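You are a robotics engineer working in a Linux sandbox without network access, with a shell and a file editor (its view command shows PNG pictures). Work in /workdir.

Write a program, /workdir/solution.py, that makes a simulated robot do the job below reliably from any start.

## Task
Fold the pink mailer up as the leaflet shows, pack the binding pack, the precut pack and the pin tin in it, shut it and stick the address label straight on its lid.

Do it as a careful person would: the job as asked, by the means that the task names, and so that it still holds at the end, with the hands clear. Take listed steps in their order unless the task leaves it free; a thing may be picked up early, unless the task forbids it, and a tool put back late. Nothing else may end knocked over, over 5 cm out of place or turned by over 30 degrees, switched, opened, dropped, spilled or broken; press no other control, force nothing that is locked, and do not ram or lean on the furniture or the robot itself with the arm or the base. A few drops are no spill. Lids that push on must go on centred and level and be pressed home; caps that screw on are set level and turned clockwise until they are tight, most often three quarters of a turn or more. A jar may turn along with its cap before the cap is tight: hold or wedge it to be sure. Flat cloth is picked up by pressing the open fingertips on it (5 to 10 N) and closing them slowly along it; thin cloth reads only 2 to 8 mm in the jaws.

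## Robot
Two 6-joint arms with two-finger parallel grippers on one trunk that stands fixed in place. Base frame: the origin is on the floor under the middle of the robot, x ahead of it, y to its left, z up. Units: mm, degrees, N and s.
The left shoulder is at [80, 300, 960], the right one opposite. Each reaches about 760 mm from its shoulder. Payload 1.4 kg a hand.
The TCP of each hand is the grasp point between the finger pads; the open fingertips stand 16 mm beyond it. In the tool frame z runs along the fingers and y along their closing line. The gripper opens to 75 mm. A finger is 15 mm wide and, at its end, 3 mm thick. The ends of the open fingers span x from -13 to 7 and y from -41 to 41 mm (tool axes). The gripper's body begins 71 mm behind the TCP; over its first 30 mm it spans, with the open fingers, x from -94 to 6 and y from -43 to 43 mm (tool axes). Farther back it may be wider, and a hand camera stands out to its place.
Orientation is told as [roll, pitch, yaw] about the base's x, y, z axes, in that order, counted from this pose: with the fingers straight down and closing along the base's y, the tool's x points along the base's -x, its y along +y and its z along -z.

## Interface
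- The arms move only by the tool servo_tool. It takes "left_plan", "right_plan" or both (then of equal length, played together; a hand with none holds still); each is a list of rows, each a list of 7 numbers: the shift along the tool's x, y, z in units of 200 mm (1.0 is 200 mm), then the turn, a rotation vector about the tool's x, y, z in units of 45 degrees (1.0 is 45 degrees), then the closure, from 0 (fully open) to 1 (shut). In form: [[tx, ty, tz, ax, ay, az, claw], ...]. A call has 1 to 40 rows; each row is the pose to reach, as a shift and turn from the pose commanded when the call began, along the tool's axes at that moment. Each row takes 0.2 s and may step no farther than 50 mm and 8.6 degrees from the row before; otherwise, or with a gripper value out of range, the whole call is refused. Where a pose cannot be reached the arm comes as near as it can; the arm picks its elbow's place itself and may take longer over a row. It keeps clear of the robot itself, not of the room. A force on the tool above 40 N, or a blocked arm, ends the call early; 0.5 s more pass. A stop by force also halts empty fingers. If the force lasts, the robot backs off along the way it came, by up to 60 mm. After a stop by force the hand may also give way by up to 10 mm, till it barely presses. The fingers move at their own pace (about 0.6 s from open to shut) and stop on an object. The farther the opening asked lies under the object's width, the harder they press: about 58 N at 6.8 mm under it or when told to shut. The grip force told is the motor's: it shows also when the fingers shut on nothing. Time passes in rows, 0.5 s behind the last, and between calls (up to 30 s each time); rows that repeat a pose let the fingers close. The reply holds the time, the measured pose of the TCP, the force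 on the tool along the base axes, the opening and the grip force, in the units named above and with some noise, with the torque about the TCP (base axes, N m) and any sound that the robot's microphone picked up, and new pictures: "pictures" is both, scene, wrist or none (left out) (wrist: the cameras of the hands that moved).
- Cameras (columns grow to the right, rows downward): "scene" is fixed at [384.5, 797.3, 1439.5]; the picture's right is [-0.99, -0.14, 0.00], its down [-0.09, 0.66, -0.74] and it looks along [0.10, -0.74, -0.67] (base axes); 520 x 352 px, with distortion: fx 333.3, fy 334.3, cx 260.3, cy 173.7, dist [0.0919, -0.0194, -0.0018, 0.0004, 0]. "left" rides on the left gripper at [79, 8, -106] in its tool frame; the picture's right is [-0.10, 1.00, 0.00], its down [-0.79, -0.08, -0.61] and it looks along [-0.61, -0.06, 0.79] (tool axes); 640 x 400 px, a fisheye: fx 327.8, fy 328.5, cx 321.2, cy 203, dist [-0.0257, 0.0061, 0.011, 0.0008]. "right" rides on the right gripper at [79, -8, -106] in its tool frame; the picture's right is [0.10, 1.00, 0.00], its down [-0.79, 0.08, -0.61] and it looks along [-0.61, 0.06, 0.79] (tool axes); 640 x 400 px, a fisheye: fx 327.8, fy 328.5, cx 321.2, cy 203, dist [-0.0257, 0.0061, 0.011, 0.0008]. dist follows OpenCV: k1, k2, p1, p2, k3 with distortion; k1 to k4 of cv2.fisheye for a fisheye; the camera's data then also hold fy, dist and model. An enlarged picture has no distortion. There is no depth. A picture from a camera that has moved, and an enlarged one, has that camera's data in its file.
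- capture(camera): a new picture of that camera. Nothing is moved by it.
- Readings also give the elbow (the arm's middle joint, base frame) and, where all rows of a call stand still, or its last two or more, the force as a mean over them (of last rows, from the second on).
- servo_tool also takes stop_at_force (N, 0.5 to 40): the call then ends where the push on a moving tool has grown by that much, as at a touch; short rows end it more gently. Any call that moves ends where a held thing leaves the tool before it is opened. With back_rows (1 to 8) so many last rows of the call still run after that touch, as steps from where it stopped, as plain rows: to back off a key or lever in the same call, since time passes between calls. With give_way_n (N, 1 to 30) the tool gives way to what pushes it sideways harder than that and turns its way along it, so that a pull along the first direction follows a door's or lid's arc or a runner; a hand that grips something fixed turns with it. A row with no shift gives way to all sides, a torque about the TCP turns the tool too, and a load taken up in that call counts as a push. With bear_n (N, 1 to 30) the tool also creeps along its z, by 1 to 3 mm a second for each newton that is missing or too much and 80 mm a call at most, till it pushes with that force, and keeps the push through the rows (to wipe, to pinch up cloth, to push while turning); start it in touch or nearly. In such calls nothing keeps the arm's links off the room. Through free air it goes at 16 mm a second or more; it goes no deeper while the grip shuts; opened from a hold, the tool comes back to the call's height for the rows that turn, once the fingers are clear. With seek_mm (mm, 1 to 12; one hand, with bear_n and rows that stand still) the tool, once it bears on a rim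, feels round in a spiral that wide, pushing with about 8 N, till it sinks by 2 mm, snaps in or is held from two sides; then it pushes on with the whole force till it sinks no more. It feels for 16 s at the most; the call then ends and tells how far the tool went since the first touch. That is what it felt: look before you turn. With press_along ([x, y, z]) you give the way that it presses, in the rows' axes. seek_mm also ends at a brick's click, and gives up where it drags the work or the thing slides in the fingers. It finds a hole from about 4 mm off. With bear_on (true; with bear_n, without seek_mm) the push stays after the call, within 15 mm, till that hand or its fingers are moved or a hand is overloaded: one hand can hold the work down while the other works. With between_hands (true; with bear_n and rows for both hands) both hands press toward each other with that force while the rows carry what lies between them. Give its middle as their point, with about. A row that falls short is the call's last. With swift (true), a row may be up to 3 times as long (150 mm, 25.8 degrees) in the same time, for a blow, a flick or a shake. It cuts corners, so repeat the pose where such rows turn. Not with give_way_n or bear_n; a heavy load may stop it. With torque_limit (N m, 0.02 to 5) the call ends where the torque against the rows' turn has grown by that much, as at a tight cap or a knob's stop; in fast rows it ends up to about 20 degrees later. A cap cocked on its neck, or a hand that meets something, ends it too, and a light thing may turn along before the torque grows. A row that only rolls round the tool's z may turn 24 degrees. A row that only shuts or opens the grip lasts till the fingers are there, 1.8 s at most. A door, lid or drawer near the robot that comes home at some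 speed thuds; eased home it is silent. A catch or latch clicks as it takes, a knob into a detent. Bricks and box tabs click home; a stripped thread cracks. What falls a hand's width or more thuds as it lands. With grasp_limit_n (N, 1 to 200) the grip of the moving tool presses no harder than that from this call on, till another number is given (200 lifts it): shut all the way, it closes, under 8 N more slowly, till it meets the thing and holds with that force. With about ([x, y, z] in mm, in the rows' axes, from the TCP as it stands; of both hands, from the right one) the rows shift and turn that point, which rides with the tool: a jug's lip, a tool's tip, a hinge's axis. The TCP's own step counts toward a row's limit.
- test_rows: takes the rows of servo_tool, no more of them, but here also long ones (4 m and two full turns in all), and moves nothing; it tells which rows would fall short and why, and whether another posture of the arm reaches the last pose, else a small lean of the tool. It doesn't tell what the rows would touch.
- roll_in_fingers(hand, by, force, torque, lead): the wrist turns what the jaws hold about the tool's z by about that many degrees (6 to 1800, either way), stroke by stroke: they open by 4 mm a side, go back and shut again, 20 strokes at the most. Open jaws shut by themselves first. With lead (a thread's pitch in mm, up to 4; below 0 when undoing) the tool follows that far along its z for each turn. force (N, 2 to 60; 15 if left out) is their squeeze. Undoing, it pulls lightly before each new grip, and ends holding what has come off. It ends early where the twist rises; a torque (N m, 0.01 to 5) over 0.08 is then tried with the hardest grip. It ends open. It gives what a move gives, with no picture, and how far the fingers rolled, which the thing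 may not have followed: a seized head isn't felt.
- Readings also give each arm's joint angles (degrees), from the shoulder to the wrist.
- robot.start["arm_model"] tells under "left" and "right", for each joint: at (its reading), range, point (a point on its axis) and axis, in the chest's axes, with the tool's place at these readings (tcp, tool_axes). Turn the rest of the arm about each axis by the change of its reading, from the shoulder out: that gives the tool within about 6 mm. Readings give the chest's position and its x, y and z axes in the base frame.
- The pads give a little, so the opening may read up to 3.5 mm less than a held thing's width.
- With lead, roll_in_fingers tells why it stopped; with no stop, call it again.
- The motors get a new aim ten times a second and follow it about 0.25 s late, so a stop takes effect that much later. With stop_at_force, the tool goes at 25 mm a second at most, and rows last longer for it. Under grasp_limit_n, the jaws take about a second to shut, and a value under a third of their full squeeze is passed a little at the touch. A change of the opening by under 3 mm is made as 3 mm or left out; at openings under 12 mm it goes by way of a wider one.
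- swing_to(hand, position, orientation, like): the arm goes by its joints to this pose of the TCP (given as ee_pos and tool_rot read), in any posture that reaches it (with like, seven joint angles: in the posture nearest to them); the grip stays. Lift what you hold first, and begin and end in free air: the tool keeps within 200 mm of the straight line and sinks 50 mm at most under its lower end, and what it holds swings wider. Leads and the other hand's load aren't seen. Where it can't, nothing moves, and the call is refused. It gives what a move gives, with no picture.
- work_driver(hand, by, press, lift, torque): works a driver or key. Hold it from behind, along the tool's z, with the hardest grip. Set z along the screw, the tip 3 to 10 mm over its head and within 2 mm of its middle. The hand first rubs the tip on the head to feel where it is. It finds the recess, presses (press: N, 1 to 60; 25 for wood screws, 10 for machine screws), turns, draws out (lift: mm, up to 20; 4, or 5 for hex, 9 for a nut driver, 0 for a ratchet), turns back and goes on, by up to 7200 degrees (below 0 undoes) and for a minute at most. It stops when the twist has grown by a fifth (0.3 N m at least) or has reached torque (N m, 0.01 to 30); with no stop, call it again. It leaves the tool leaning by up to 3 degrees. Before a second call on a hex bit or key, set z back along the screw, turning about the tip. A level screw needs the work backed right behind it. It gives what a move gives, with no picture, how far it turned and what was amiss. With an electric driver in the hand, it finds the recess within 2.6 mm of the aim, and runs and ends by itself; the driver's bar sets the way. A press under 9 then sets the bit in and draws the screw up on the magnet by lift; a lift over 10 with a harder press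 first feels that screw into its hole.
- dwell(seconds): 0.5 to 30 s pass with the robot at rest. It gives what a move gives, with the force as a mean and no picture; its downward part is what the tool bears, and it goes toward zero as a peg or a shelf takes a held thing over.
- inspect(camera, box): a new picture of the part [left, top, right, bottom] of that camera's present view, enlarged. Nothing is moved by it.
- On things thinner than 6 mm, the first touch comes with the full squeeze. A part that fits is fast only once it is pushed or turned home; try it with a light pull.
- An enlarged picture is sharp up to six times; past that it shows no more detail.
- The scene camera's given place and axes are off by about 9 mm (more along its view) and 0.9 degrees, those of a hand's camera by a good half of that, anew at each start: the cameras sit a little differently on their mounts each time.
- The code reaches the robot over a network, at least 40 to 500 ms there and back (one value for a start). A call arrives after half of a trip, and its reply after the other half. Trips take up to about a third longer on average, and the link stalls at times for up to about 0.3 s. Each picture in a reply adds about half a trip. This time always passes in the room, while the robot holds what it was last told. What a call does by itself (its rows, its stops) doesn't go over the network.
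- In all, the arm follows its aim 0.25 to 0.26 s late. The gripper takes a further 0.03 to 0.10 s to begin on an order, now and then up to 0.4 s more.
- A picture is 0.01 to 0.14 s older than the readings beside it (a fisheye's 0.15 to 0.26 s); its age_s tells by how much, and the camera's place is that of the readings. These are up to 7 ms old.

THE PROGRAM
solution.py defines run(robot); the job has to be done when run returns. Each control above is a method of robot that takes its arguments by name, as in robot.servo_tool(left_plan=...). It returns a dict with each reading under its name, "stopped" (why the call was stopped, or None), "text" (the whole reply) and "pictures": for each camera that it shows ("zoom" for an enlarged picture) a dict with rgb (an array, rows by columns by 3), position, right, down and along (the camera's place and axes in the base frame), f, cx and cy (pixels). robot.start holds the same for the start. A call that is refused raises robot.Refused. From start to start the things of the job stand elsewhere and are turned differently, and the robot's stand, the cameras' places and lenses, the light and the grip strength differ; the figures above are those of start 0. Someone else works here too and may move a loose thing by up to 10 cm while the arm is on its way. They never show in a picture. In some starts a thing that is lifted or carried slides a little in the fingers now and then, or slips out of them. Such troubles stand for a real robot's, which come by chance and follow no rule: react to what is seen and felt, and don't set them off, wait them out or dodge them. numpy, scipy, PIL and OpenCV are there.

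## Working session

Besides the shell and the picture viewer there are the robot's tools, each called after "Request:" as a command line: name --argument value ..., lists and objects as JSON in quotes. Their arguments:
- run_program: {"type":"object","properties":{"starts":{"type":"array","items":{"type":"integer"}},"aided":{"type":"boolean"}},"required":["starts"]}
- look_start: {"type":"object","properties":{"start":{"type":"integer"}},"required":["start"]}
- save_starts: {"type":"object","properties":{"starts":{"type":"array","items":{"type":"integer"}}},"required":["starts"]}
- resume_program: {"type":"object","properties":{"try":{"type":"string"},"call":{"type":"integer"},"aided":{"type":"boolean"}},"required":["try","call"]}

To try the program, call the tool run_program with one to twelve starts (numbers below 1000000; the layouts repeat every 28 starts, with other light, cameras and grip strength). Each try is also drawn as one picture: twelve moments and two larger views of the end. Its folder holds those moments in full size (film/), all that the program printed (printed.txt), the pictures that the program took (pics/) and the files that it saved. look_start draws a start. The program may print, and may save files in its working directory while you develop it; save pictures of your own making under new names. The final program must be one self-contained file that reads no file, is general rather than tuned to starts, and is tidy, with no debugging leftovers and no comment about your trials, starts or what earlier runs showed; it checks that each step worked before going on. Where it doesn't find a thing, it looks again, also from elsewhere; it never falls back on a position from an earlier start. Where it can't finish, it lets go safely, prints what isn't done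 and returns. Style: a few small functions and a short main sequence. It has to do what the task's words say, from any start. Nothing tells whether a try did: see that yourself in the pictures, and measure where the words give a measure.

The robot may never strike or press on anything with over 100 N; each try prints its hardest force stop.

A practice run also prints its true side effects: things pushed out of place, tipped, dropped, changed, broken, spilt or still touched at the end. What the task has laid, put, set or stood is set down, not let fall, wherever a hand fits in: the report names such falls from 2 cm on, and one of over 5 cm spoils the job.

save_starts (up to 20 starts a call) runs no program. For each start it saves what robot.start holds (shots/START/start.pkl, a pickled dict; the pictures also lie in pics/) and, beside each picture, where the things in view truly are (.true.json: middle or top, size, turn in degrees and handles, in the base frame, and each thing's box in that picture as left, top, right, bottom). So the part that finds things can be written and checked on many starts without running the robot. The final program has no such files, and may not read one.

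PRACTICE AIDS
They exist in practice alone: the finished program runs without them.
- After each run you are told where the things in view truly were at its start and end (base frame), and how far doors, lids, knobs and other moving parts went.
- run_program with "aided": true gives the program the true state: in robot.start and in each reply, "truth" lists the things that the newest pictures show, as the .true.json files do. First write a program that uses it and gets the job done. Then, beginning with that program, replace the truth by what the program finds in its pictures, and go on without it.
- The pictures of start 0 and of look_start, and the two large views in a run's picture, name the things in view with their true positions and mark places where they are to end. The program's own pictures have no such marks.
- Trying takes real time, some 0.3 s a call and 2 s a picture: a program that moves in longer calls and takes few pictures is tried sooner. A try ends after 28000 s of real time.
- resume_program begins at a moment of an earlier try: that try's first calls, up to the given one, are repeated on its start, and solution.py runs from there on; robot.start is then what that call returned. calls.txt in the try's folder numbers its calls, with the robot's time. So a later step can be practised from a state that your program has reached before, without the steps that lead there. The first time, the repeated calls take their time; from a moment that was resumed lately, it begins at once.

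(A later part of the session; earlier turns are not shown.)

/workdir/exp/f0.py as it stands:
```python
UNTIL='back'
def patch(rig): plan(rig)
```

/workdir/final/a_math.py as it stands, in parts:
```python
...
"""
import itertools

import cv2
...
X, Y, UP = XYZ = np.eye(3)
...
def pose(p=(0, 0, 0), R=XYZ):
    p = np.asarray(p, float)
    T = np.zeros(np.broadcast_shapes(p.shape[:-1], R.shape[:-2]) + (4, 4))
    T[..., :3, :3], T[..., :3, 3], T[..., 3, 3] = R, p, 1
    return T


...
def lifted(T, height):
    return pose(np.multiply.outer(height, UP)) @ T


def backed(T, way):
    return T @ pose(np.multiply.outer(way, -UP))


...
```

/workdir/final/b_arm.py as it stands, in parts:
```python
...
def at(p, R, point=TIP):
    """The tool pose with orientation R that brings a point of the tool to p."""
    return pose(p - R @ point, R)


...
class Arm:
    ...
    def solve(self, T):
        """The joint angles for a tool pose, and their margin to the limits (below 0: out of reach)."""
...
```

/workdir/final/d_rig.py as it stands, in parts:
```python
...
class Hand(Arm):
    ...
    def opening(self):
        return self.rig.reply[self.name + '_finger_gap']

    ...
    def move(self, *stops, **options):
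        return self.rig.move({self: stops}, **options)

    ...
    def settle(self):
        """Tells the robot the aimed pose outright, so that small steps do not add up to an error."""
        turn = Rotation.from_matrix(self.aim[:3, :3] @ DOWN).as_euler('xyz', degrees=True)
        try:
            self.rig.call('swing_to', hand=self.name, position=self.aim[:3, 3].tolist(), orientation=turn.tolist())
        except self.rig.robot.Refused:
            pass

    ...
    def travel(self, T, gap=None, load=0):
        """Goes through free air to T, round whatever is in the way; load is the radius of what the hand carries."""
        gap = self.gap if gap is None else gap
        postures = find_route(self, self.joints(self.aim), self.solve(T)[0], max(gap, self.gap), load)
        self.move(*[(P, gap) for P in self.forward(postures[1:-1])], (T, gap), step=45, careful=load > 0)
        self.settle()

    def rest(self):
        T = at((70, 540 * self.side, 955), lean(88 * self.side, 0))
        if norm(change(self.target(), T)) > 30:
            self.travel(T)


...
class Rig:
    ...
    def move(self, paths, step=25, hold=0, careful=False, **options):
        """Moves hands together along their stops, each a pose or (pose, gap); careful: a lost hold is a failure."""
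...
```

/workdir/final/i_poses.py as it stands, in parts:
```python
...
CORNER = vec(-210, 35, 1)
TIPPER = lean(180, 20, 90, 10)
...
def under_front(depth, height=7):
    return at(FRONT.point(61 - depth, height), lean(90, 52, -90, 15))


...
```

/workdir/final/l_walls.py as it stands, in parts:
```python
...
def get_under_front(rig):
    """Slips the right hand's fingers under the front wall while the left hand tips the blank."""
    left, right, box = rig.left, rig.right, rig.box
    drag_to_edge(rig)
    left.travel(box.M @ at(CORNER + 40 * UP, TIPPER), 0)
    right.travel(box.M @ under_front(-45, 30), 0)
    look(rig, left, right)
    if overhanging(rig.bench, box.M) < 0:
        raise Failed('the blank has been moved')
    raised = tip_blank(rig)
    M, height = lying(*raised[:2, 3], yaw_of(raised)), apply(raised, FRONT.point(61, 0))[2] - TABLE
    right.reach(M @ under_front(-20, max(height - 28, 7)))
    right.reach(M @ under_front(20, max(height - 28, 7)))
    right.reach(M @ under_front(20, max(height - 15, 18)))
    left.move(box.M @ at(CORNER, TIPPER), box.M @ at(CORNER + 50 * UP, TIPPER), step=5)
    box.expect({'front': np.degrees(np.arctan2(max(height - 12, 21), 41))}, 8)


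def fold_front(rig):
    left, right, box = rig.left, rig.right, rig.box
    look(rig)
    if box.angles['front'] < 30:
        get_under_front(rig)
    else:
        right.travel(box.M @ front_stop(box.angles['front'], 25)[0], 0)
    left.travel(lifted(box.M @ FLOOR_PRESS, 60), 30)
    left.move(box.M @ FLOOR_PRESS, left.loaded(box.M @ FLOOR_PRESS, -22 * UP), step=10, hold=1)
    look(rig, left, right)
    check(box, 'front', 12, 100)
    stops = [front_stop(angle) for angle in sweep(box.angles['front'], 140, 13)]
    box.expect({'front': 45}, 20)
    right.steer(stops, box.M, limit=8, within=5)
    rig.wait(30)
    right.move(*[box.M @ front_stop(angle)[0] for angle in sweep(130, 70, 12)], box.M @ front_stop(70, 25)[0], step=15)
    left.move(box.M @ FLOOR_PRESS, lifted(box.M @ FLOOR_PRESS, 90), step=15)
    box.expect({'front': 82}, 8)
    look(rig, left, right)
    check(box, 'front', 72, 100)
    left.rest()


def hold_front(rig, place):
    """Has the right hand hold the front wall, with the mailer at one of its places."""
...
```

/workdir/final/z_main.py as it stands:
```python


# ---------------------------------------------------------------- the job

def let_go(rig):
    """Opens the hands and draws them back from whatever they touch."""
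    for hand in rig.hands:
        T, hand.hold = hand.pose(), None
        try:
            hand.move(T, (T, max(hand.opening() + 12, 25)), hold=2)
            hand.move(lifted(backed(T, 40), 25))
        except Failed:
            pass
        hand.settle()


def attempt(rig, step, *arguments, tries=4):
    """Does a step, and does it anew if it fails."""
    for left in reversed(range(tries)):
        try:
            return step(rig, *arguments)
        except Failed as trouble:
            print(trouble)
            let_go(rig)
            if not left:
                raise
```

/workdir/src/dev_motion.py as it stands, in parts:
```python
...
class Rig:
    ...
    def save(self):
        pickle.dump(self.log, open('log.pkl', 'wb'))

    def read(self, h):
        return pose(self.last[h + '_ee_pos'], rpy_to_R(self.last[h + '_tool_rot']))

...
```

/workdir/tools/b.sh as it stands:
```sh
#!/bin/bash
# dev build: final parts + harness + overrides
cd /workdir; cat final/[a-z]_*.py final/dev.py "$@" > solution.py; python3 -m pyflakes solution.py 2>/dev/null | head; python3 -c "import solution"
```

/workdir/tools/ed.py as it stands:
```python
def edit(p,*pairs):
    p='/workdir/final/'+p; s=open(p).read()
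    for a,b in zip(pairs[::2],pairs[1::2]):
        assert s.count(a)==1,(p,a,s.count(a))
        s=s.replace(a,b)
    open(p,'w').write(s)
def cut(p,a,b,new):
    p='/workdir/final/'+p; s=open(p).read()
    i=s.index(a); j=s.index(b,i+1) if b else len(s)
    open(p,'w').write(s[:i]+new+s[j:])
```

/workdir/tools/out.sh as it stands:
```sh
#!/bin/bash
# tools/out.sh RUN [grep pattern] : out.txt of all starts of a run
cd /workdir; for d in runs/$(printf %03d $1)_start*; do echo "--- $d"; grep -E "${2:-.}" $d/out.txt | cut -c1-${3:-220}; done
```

```bash
cd /workdir && python3 - <<'E'
exec(open('/workdir/tools/ed.py').read())
edit('l_walls.py','''    left.travel(box.M @ at(CORNER + 40 * UP, TIPPER), 0)
    right.travel(box.M @ under_front(-45, 30), 0)
''','''    left.rest()
    right.travel(box.M @ under_front(-45, 30), 0)
    left.travel(box.M @ at(CORNER + 40 * UP, TIPPER), 0)
''')
cut('z_main.py','def let_go','def attempt','''def let_go(rig):
    """Opens the hands, draws them back from whatever they touch and takes them to their rests."""
    for hand in rig.hands:
        T, hand.hold = hand.pose(), None
        with contextlib.suppress(Failed):
            hand.move(T, (T, min(hand.opening() + 15, 75)), hold=2)
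            hand.move(*[P for P in (backed(T, 30), lifted(backed(T, 60), 20)) if hand.solve(P)[1] > 0] or [T])
        hand.settle()
    for hand in rig.hands:
        with contextlib.suppress(Failed):
            hand.rest()


''')
edit('a_math.py','import itertools\n','import contextlib\nimport itertools\n')
E
echo "UNTIL='back'" > exp/f0.py; tools/b.sh exp/f0.py
```

```text
(no output)
```

Request:
resume_program --try "062_start5" --call 291 --aided true

```text
start 5: the program ran to its end; ended at 775 s after 162 calls; force stops 0; side effects: swap box front is still touched; picture: runs/063_start5/film.png
truly, at the start (base frame, mm): pink mailer middle [442.0, -127.0, 741.0], turned -95.0 degrees; binding pack middle [499.0, -459.0, 748.0], turned 156.0 degrees; pink mailer inside top [446.0, -128.0, 742.0], turned -95.0 degrees; precut pack middle [550.0, 180.0, 748.0], turned -150.0 degrees; pin tin middle [643.0, 91.0, 748.0], turned 71.0 degrees; address label middle [668.0, -369.0, 815.0], turned -89.0 degrees; pink mailer right front ear middle [344.0, -235.0, 741.0], turned to -0.0 degrees (shut 90.0, open 0.0); pink mailer right inner wall middle [425.0, -317.0, 741.0], turned to 0.0 degrees (shut 90.0, open 0.0); pink mailer right wall top middle [428.0, -284.0, 741.0], turned to 0.0 degrees (shut 90.0, open 0.0); pink mailer right outer wall middle [431.0, -251.0, 741.0], turned to -0.0 degrees (shut 90.0, open 0.0); pink mailer front wall middle [353.0, -119.0, 741.0], turned to 0.0 degrees (shut 90.0, open 0.0); pink mailer right back ear middle [519.0, -252.0, 741.0], turned to 0.0 degrees (shut 90.0, open 0.0); pink mailer back wall middle [531.0, -135.0, 741.0], turned to -0.0 degrees (shut 90.0, open 0.0); pink mailer right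 lid wing middle [611.0, -252.0, 741.0], turned to 0.0 degrees (shut 90.0, open 0.0); pink mailer left front ear middle [365.0, -3.0, 741.0], turned to -0.0 degrees (shut 90.0, open 0.0); pink mailer left outer wall middle [454.0, -3.0, 741.0], turned to -0.0 degrees (shut 90.0, open 0.0)
truly, at the end (base frame, mm): pink mailer middle [453.0, 54.0, 741.0], turned -55.0 degrees; binding pack middle [499.0, -459.0, 748.0], turned 156.0 degrees; pink mailer inside top [456.0, 56.0, 742.0], turned -55.0 degrees; precut pack middle [461.0, 363.0, 748.0], turned 147.0 degrees; address label middle [668.0, -369.0, 815.0], turned -89.0 degrees; pink mailer right front ear middle [471.0, -76.0, 770.0], turned to -0.1 degrees (shut 90.0, open 0.0); pink mailer front wall middle [404.0, 20.0, 772.0], turned to 89.2 degrees (shut 90.0, open 0.0); pink mailer left lid wing middle [473.0, 201.0, 847.0], turned to -0.4 degrees (shut 90.0, open 0.0); pink mailer right outer wall middle [524.0, -48.0, 741.0], turned to 0.0 degrees (shut 90.0, open 0.0); pink mailer right wall top middle [543.0, -76.0, 741.0], turned to 1.2 degrees (shut 90.0, open 0.0); pink mailer back wall middle [502.0, 88.0, 772.0], turned to 87.3 degrees (shut 90.0, open 0.0); pink mailer right back ear middle [579.0, 6.0, 770.0], turned to -38.7 degrees (shut 90.0, open 0.0); pink mailer right inner wall middle [561.0, -102.0, 742.0], turned to 1.3 degrees (shut 90.0, open 0.0); pink mailer left back ear middle [452.0, 189.0, 770.0], turned to -38.7 degrees (shut 90.0, open 0.0); pink mailer right lid wing middle [597.0, 22.0, 847.0], turned to 1.3 degrees (shut 90.0, open 0.0); pink mailer lid middle [534.0, 111.0, 846.0], turned to -39.2 degrees (shut 90.0, open 0.0)
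truly, parts that move: pink mailer right front ear turns from 90 (shut) to 0 (open) degrees: -0 at the start, -0.1 to 0.2 on the way, -0.1 at the end; pink mailer right inner wall turns from 90 (shut) to 0 (open) degrees: 0 at the start, 0 to 6.2 on the way, 1.3 at the end; pink mailer right wall top turns from 90 (shut) to 0 (open) degrees: 0 at the start, 0 to 7.2 on the way, 1.2 at the end; pink mailer right outer wall turns from 90 (shut) to 0 (open) degrees: -0 at the start, -0 to 1.8 on the way, 0 at the end; pink mailer front wall turns from 90 (shut) to 0 (open) degrees: 0 at the start, 0 to 133.9 on the way, 89.2 at the end; pink mailer right back ear turns from 90 (shut) to 0 (open) degrees: 0 at the start, -71.7 to 1.4 on the way, -38.7 at the end; pink mailer back wall turns from 90 (shut) to 0 (open) degrees: -0 at the start, -0.9 to 164 on the way, 87.3 at the end; pink mailer right lid wing turns from 90 (shut) to 0 (open) degrees: 0 at the start, 0 to 1.3 on the way, 1.3 at the end
```

```bash
cd /workdir && tools/out.sh 63
```

```text
--- runs/063_start5
resumed (0, -62, '/workdir/runs/062_start5/state291.pkl')
[292] look 217/0.86 true [531  23 741   4   0] off [10.5 -5.7 -0.1] 
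[293] look 215/0.88 true [531  23 741   4   0] off [10.5 -4.7 -0.2] 
[304] look 252/0.80 true [531  23 741   4   0] off [10.7 -5.7 -0.2] 
[318] tip 127/0.59 seen [-4.  -5.7 16.7 -2.2  2.5 -0.4] true [-14.5   4.8  13.   -2.    2.3  -0.1] front z 20 (16) true [527  21 754   4   3] off [14.7 -3.7 -0.2] lo=-7(0) lt=-12(0) li=-12(0)
[324] tip 117/0.62 seen [-4.7 -4.1 18.3 -2.9  1.7 -0.5] true [-16.7   3.9  18.2  -2.8   2.2  -0.6] front z 24 (23) true [525  20 759   3   4] off [16.7 -2.7  0.8] lo=-9(0) lt=-15(0) li=-18(0)
[330] tip 113/0.63 seen [-8.5 -3.5 20.2 -3.4  1.4 -1.4] true [-18.7   3.7  20.7  -3.5   2.1  -0.7] front z 27 (27) true [523  20 762   3   4] off [18.7 -2.7  0.8] lo=-9(0) lt=-17(0) li=-23(0)
[348] look 248/0.72 true [525  29 741   6   0] off [11.3 -2.3 -0.9] front=20 lo=3(0) lt=-5(0) li=-9(0)
[376] look 277/0.82 true [526  35 742   9   0] off [12.7 -4.5 -1. ] front=80 li=-6(0)
== 4 front done: call 378 t=644 cpu=3
[383] look 251/0.85 true [526  35 742   9   0] off [13.2 -4.6 -1.1] front=80 li=-6(0)
[398] look 304/0.87 true [455  56 742 -54   1] off [12.1 -0.9 -0.4] front=80 li=-6(0)
[404] look 150/0.93 true [457  58 742 -54   1] off [11.9 -2.1 -0.7] li=-6(0)
[411] tip 126/0.58 seen [-0.6 -3.5  1.3 -8.4 -1.4 -0.3] true [-9.5 -9.1 -9.5 -5.2 -0.9  0.6] front z 44 (28) true [459  55 780 -54  15] off [ 9.9  0.9 -0.7] ri=6(0) rt=7(0) front=83(88) li=-6(0)
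[443] peek fold_back true [452  54 741 -55   0] off [16.9  1.9  0.3] rbe=-29(0) back=153(45) li=-6(0) lbe=-29(0) lid=-75(-20)
[453] look 198/0.88 true [453  54 741 -55   0] off [11.4 -1.8 -0.6] rbe=-39 li=-6(0) lbe=-39(-25) lid=-36(-40)
== 5 back done: call 453 t=775 cpu=5
```

```bash
cd /workdir; echo "" > exp/f0.py; tools/b.sh exp/f0.py
```

```text
(no output)
```

Request:
resume_program --try "063_start5" --call 453 --aided true

```text
start 5: the program ran to its end; ended at 1104 s after 174 calls; force stops 0; side effects: swap box left side is still touched; swap box left inner is still touched; picture: runs/064_start5/film.png
truly, at the start (base frame, mm): pink mailer middle [442.0, -127.0, 741.0], turned -95.0 degrees; binding pack middle [499.0, -459.0, 748.0], turned 156.0 degrees; pink mailer inside top [446.0, -128.0, 742.0], turned -95.0 degrees; precut pack middle [550.0, 180.0, 748.0], turned -150.0 degrees; pin tin middle [643.0, 91.0, 748.0], turned 71.0 degrees; address label middle [668.0, -369.0, 815.0], turned -89.0 degrees; pink mailer right front ear middle [344.0, -235.0, 741.0], turned to -0.0 degrees (shut 90.0, open 0.0); pink mailer right inner wall middle [425.0, -317.0, 741.0], turned to 0.0 degrees (shut 90.0, open 0.0); pink mailer right wall top middle [428.0, -284.0, 741.0], turned to 0.0 degrees (shut 90.0, open 0.0); pink mailer right outer wall middle [431.0, -251.0, 741.0], turned to -0.0 degrees (shut 90.0, open 0.0); pink mailer front wall middle [353.0, -119.0, 741.0], turned to 0.0 degrees (shut 90.0, open 0.0); pink mailer right back ear middle [519.0, -252.0, 741.0], turned to 0.0 degrees (shut 90.0, open 0.0); pink mailer back wall middle [531.0, -135.0, 741.0], turned to -0.0 degrees (shut 90.0, open 0.0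); pink mailer right lid wing middle [611.0, -252.0, 741.0], turned to 0.0 degrees (shut 90.0, open 0.0); pink mailer left front ear middle [365.0, -3.0, 741.0], turned to -0.0 degrees (shut 90.0, open 0.0); pink mailer left outer wall middle [454.0, -3.0, 741.0], turned to -0.0 degrees (shut 90.0, open 0.0)
truly, at the end (base frame, mm): pink mailer middle [439.0, -12.0, 741.0], turned -104.0 degrees; binding pack middle [499.0, -459.0, 748.0], turned 156.0 degrees; pink mailer inside top [443.0, -13.0, 742.0], turned -104.0 degrees; precut pack middle [461.0, 363.0, 748.0], turned 147.0 degrees; pin tin middle [590.0, 394.0, 748.0], turned 120.0 degrees; address label middle [668.0, -369.0, 815.0], turned -89.0 degrees; pink mailer left front ear middle [428.0, 84.0, 771.0], turned to 89.6 degrees (shut 90.0, open 0.0); pink mailer left inner wall middle [460.0, 74.0, 773.0], turned to 91.9 degrees (shut 90.0, open 0.0); pink mailer left outer wall middle [461.0, 78.0, 772.0], turned to 90.1 degrees (shut 90.0, open 0.0); pink mailer left wall top middle [460.0, 76.0, 803.0], turned to 88.6 degrees (shut 90.0, open 0.0); pink mailer right wall top middle [417.0, -101.0, 803.0], turned to 88.1 degrees (shut 90.0, open 0.0); pink mailer left back ear middle [492.0, 68.0, 771.0], turned to 89.6 degrees (shut 90.0, open 0.0); pink mailer right inner wall middle [418.0, -99.0, 773.0], turned to 92.3 degrees (shut 90.0, open 0.0); pink mailer right outer wall middle [417.0, -103.0, 772.0], turned to 89.6 degrees (shut 90.0, open 0.0); pink mailer right front ear middle [385.0, -93.0, 771.0], turned to 89.5 degrees (shut 90.0, open 0.0); pink mailer right back ear middle [450.0, -109.0, 771.0], turned to 89.5 degrees (shut 90.0, open 0.0)
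truly, parts that move: pink mailer right front ear turns from 90 (shut) to 0 (open) degrees: -0 at the start, -0.1 to 146.3 on the way, 89.5 at the end; pink mailer right inner wall turns from 90 (shut) to 0 (open) degrees: 0 at the start, 0 to 108.2 on the way, 92.3 at the end; pink mailer right wall top turns from 90 (shut) to 0 (open) degrees: 0 at the start, 0 to 104.1 on the way, 88.1 at the end; pink mailer right outer wall turns from 90 (shut) to 0 (open) degrees: -0 at the start, -0 to 90.4 on the way, 89.6 at the end; pink mailer front wall turns from 90 (shut) to 0 (open) degrees: 0 at the start, 0 to 133.9 on the way, 88.4 at the end; pink mailer right back ear turns from 90 (shut) to 0 (open) degrees: 0 at the start, -71.7 to 142.1 on the way, 89.5 at the end; pink mailer back wall turns from 90 (shut) to 0 (open) degrees: -0 at the start, -0.9 to 164 on the way, 87.1 at the end; pink mailer right lid wing turns from 90 (shut) to 0 (open) degrees: 0 at the start, 0 to 1.3 on the way, 1.2 at the end
```

```bash
cd /workdir && tools/out.sh 64
```

```text
--- runs/064_start5
resumed (0, -63, '/workdir/runs/063_start5/state453.pkl')
[458] look 205/0.81 true [444  56 741 -70   0] off [ 9.6 -4.4 -0.7] rbe=-39 li=-6(0) lbe=-39(-25) lid=-36(-41)
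[473] peek push_ear true [444  56 741 -71   0] off [ 9.6 -4.4  0.3] rbe=-39 lfe=146(45) lo=3 li=-5(0) lbe=-39(-25) lid=-36(-41)
[478] look 303/0.85 true [444  56 741 -71   0] off [12.5 -5.5 -0.4] rbe=-39 lo=3 li=-5(0) lbe=-39 lid=-36(-41)
[496] peek push_ear true [444  56 741 -70   0] off [12.5 -5.5 -1.4] rbe=-39 back=84(89) lo=3 li=-5(0) lbe=141(45) lid=-36(-41)
[501] look 304/0.84 true [444  56 741 -71   0] off [12.8 -7.1 -0.1] rbe=-39 back=84 lo=3(0) li=-5(0) lbe=84(87) lid=-36(-42)
[506] peek get_under_side true [442  52 755 -70   6] off [14.8 -3.1 -1.1] front=86 rbe=-38 back=84 lt=-4(0) li=-8(0) lbe=84(87) lid=-36(-42)
[509] peek fold_side true [443  54 741 -70   0] off [13.8 -5.1 -1.1] rbe=-38 back=84 lo=20(0) lt=9(0) li=10(0) lbe=84(87) lid=-36(-42)
[526] peek fold_side true [443  54 741 -71   0] off [13.8 -5.1 -0.1] rbe=-38 back=86 lo=90(30) lt=100(30) li=64(30) lid=-36(-42)
   [529] *** {'heard': 'click, click'}
[534] look 220/0.87 true [444  54 741 -71   0] off [11.9 -5.4 -0.3] rbe=-38 lid=-36(-42)
== 6 left done: call 534 t=927 cpu=2
[539] look 242/0.88 true [444  55 741 -71   0] off [11.7 -7.5 -0.5] rbe=-38 lid=-36(-43)
[552] look 147/0.86 true [ 440   -9  741 -103    0] off [11.2 -5.4 -0.3] rbe=-38 lid=-41
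[567] peek push_ear true [ 440   -9  741 -103    0] off [11.2 -5.4 -0.3] rfe=146(45) rbe=-36 lid=-41
[572] look 270/0.79 true [ 440   -9  741 -103    0] off [11.6 -5.8 -0.3] rbe=-36 lid=-41
[589] peek push_ear true [ 440   -9  741 -103    0] off [11.6 -5.8 -0.3] rbe=142(45) lid=-41
[594] look 203/0.78 true [ 440   -9  741 -103    0] off [12.4 -4.8 -0.3] rbe=84 lid=-41
[599] peek get_under_side true [ 438  -11  753 -104    7] off [14.4 -2.8  0.7] rbe=84 lid=-41
[602] peek fold_side true [ 439  -12  742 -104    0] off [13.4 -1.8  0.7] ri=8(0) rt=9(0) ro=22(0) rbe=84 lid=-41
[619] peek fold_side true [ 439  -12  741 -104    0] off [13.4 -1.8  0.7] ri=58(30) rt=104(30) ro=90(30) rbe=90(86) lid=-41
   [622] *** {'heard': 'click, click'}
[627] look 121/0.78 true [ 439  -12  741 -104    0] off [11.1 -5.4  0.1] lid=-41
== 7 right done: call 627 t=1103 cpu=4
```

```bash
cd /workdir; cat runs/057_start19/out.txt | cut -c1-170 | grep -E "label|grip" | head -24; ls runs/057_start19/pics | grep -E "right|left" | grep png | tail -8; python3 - <<'E'
from PIL import Image; import glob,os
fs=sorted([f for f in glob.glob('/workdir/runs/057_start19/pics/*.png') if 'right' in os.path.basename(f) or 'left' in os.path.basename(f)],key=lambda f:int(os.path.basename(f).split('_')[0]))[-7:]
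fs=[fs[i] for i in (0,2,3,4,5,6)]
M=Image.new('RGB',(1500,626))
for k,f in enumerate(fs): M.paste(Image.open(f).rotate(180).resize((500,313)),(k%3*500,k//3*313))
M.save('/workdir/view/a.png')
E
```

```text
[609] at label right tip [ 566.6 -112.4  816. ] aim [ 567.1 -111.9  814.2] F [-0.2, -0.9, 1.9] gap 27.3 []
[611] gripped right tip [ 568.9 -112.6  826.8] aim [ 567.2 -111.9  814.2] F [-0.8, 0.4, 1.7] gap 0.4 []
[612] gripped [406, -4, 741] -91 tilt 0 lid=91 tuck=89 rw=89 lw=90 e[-0.9 -0.5 -1. ] f[ 0.8  0.  -0.5]
    label [597.0, -124.0, 822.0] -109.0 0 [60.0, 90.0, 0.0] [815.0, 830.0] in box [116.6 193.1  82. ] -18.0 feeder [631.0, -135.0, 777.0]
    label [594.0, -124.0, 823.0] -109.0 0 [60.0, 90.0, 0.0] [815.0, 830.0] in box [116.7 190.1  83. ] -18.0 feeder [631.0, -135.0, 777.0]
    label [587.0, -125.0, 829.0] -109.0 16 [60.0, 90.0, 0.0] [815.0, 842.0] in box [117.8 183.1  89. ] -18.0 feeder [631.0, -135.0, 777.0]
    label [572.0, -118.0, 841.0] -108.0 37 [60.0, 90.0, 0.0] [815.0, 867.0] in box [111.1 168.  101. ] -17.0 feeder [631.0, -135.0, 777.0]
    label [408.0, 0.0, 836.0] -90.0 38 [60.0, 90.0, 0.0] [810.0, 863.0] in box [-4.   1.9 96. ] 1.0 feeder [631.0, -135.0, 777.0]
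    label [411.0, 0.0, 826.0] -90.0 31 [60.0, 90.0, 0.0] [804.0, 849.0] in box [-4.1  4.9 86. ] 1.0 feeder [631.0, -135.0, 777.0]
    label [411.0, -2.0, 822.0] -90.0 24 [60.0, 90.0, 0.0] [804.0, 841.0] in box [-2.1  5.  82. ] 1.0 feeder [631.0, -135.0, 777.0]
    label [409.0, -2.0, 819.0] -90.0 18 [60.0, 90.0, 0.0] [804.0, 834.0] in box [-2.1  3.  79. ] 1.0 feeder [631.0, -135.0, 777.0]
    label [407.0, -2.0, 814.0] -90.0 8 [60.0, 90.0, 0.0] [804.0, 825.0] in box [-2.  1. 74.] 1.0 feeder [631.0, -135.0, 777.0]
    label [406.0, -3.0, 810.0] -91.0 4 [60.0, 90.0, 0.0] [802.0, 819.0] in box [-1. -0. 70.] 0.0 feeder [631.0, -135.0, 777.0]
    label [407.0, -2.0, 809.0] -91.0 2 [60.0, 90.0, 0.0] [801.0, 816.0] in box [-2.  1. 69.] 0.0 feeder [631.0, -135.0, 777.0]
    label [407.0, -2.0, 809.0] -91.0 2 [60.0, 90.0, 0.0] [801.0, 816.0] in box [-2.  1. 69.] 0.0 feeder [631.0, -135.0, 777.0]
    label [405.0, -2.0, 805.0] -91.0 2 [60.0, 90.0, 0.0] [801.0, 809.0] in box [-2. -1. 65.] 0.0 feeder [631.0, -135.0, 777.0]
    label [405.0, -2.0, 803.0] -91.0 2 [60.0, 90.0, 0.0] [801.0, 805.0] in box [-2.  -0.1 63. ] 1.9999999999999858 feeder [631.0, -135.0, 777.0]
    label [405.0, -2.0, 803.0] -91.0 2 [60.0, 90.0, 0.0] [801.0, 805.0] in box [-2.  -0.1 63. ] 1.9999999999999858 feeder [631.0, -135.0, 777.0]
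    label [404.0, -3.0, 803.0] -91.0 2 [60.0, 90.0, 0.0] [801.0, 805.0] in box [-2.  -0.1 63. ] 1.0 feeder [631.0, -135.0, 777.0]
    label [404.0, -3.0, 803.0] -91.0 2 [60.0, 90.0, 0.0] [801.0, 805.0] in box [-2.  -0.1 63. ] 1.0 feeder [631.0, -135.0, 777.0]
    label [404.0, -3.0, 802.0] -91.0 2 [60.0, 90.0, 0.0] [800.0, 805.0] in box [-2.  -0.1 62. ] 1.0 feeder [631.0, -135.0, 777.0]
681_right.png
684_right.png
691_right.png
697_right.png
698_left.png
724_right.png
751_left.png
```

View /workdir/view/a.png

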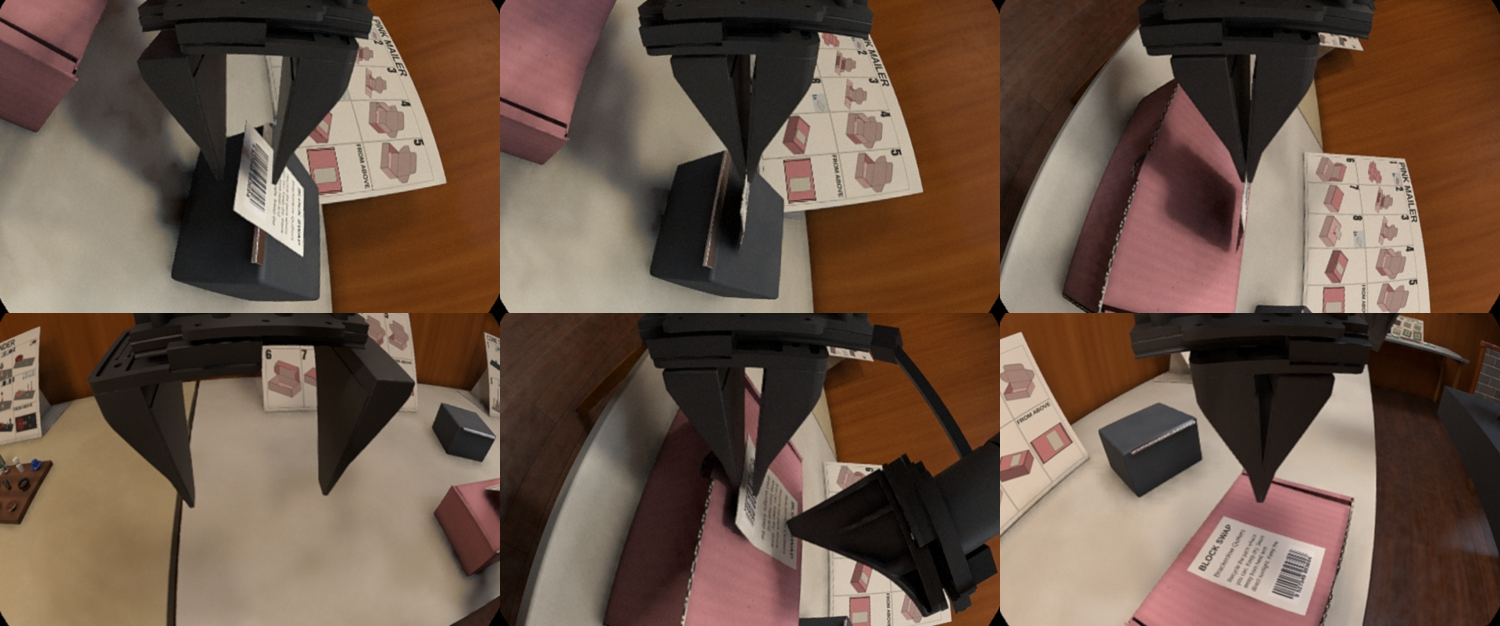

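```bash
cd /workdir && ls final exp tools && wc -l final/*.py
```

```text
exp:
cal.py
e1.py
e10.py
e11.py
e12.py
e13.py
e14.py
e15.py
e16.py
e17.py
e18.py
e19.py
e2.py
e20.py
e21.py
e22.py
e23.py
e24.py
e25.py
e26.py
e27.py
e28.py
e29.py
e3.py
e30.py
e31.py
e32.py
e4.py
e5.py
e6.py
e7.py
e8.py
e9.py
f0.py
f1.py
f2.py
f3.py
steps.py
steps2.py
steps3.py
steps4.py
steps_old.py

final:
a_math.py
b_arm.py
c_mailer.py
d_rig.py
dev.py
e_view.py
f_see.py
g_calibrate.py
h_bench.py
i_poses.py
j_plan.py
k_packs.py
l_walls.py
z_main.py

tools:
b.sh
calib1.py
calib2.py
calib3.py
common.py
design.py
dry.py
ed.py
edges.py
fit0.py
lp.py
mk.sh
mkcal.py
montage.py
o.sh
off.py
out.sh
plot.py
prof.py
selfcol.py
selfcol2.py
side.py
stiff.py
tops.py
trace.py
truths.py
tune.py
x.sh
  125 final/a_math.py
  110 final/b_arm.py
  116 final/c_mailer.py
  216 final/d_rig.py
  121 final/dev.py
   93 final/e_view.py
  179 final/f_see.py
  112 final/g_calibrate.py
  151 final/h_bench.py
   74 final/i_poses.py
   83 final/j_plan.py
  177 final/k_packs.py
  261 final/l_walls.py
   27 final/z_main.py
 1845 total
```

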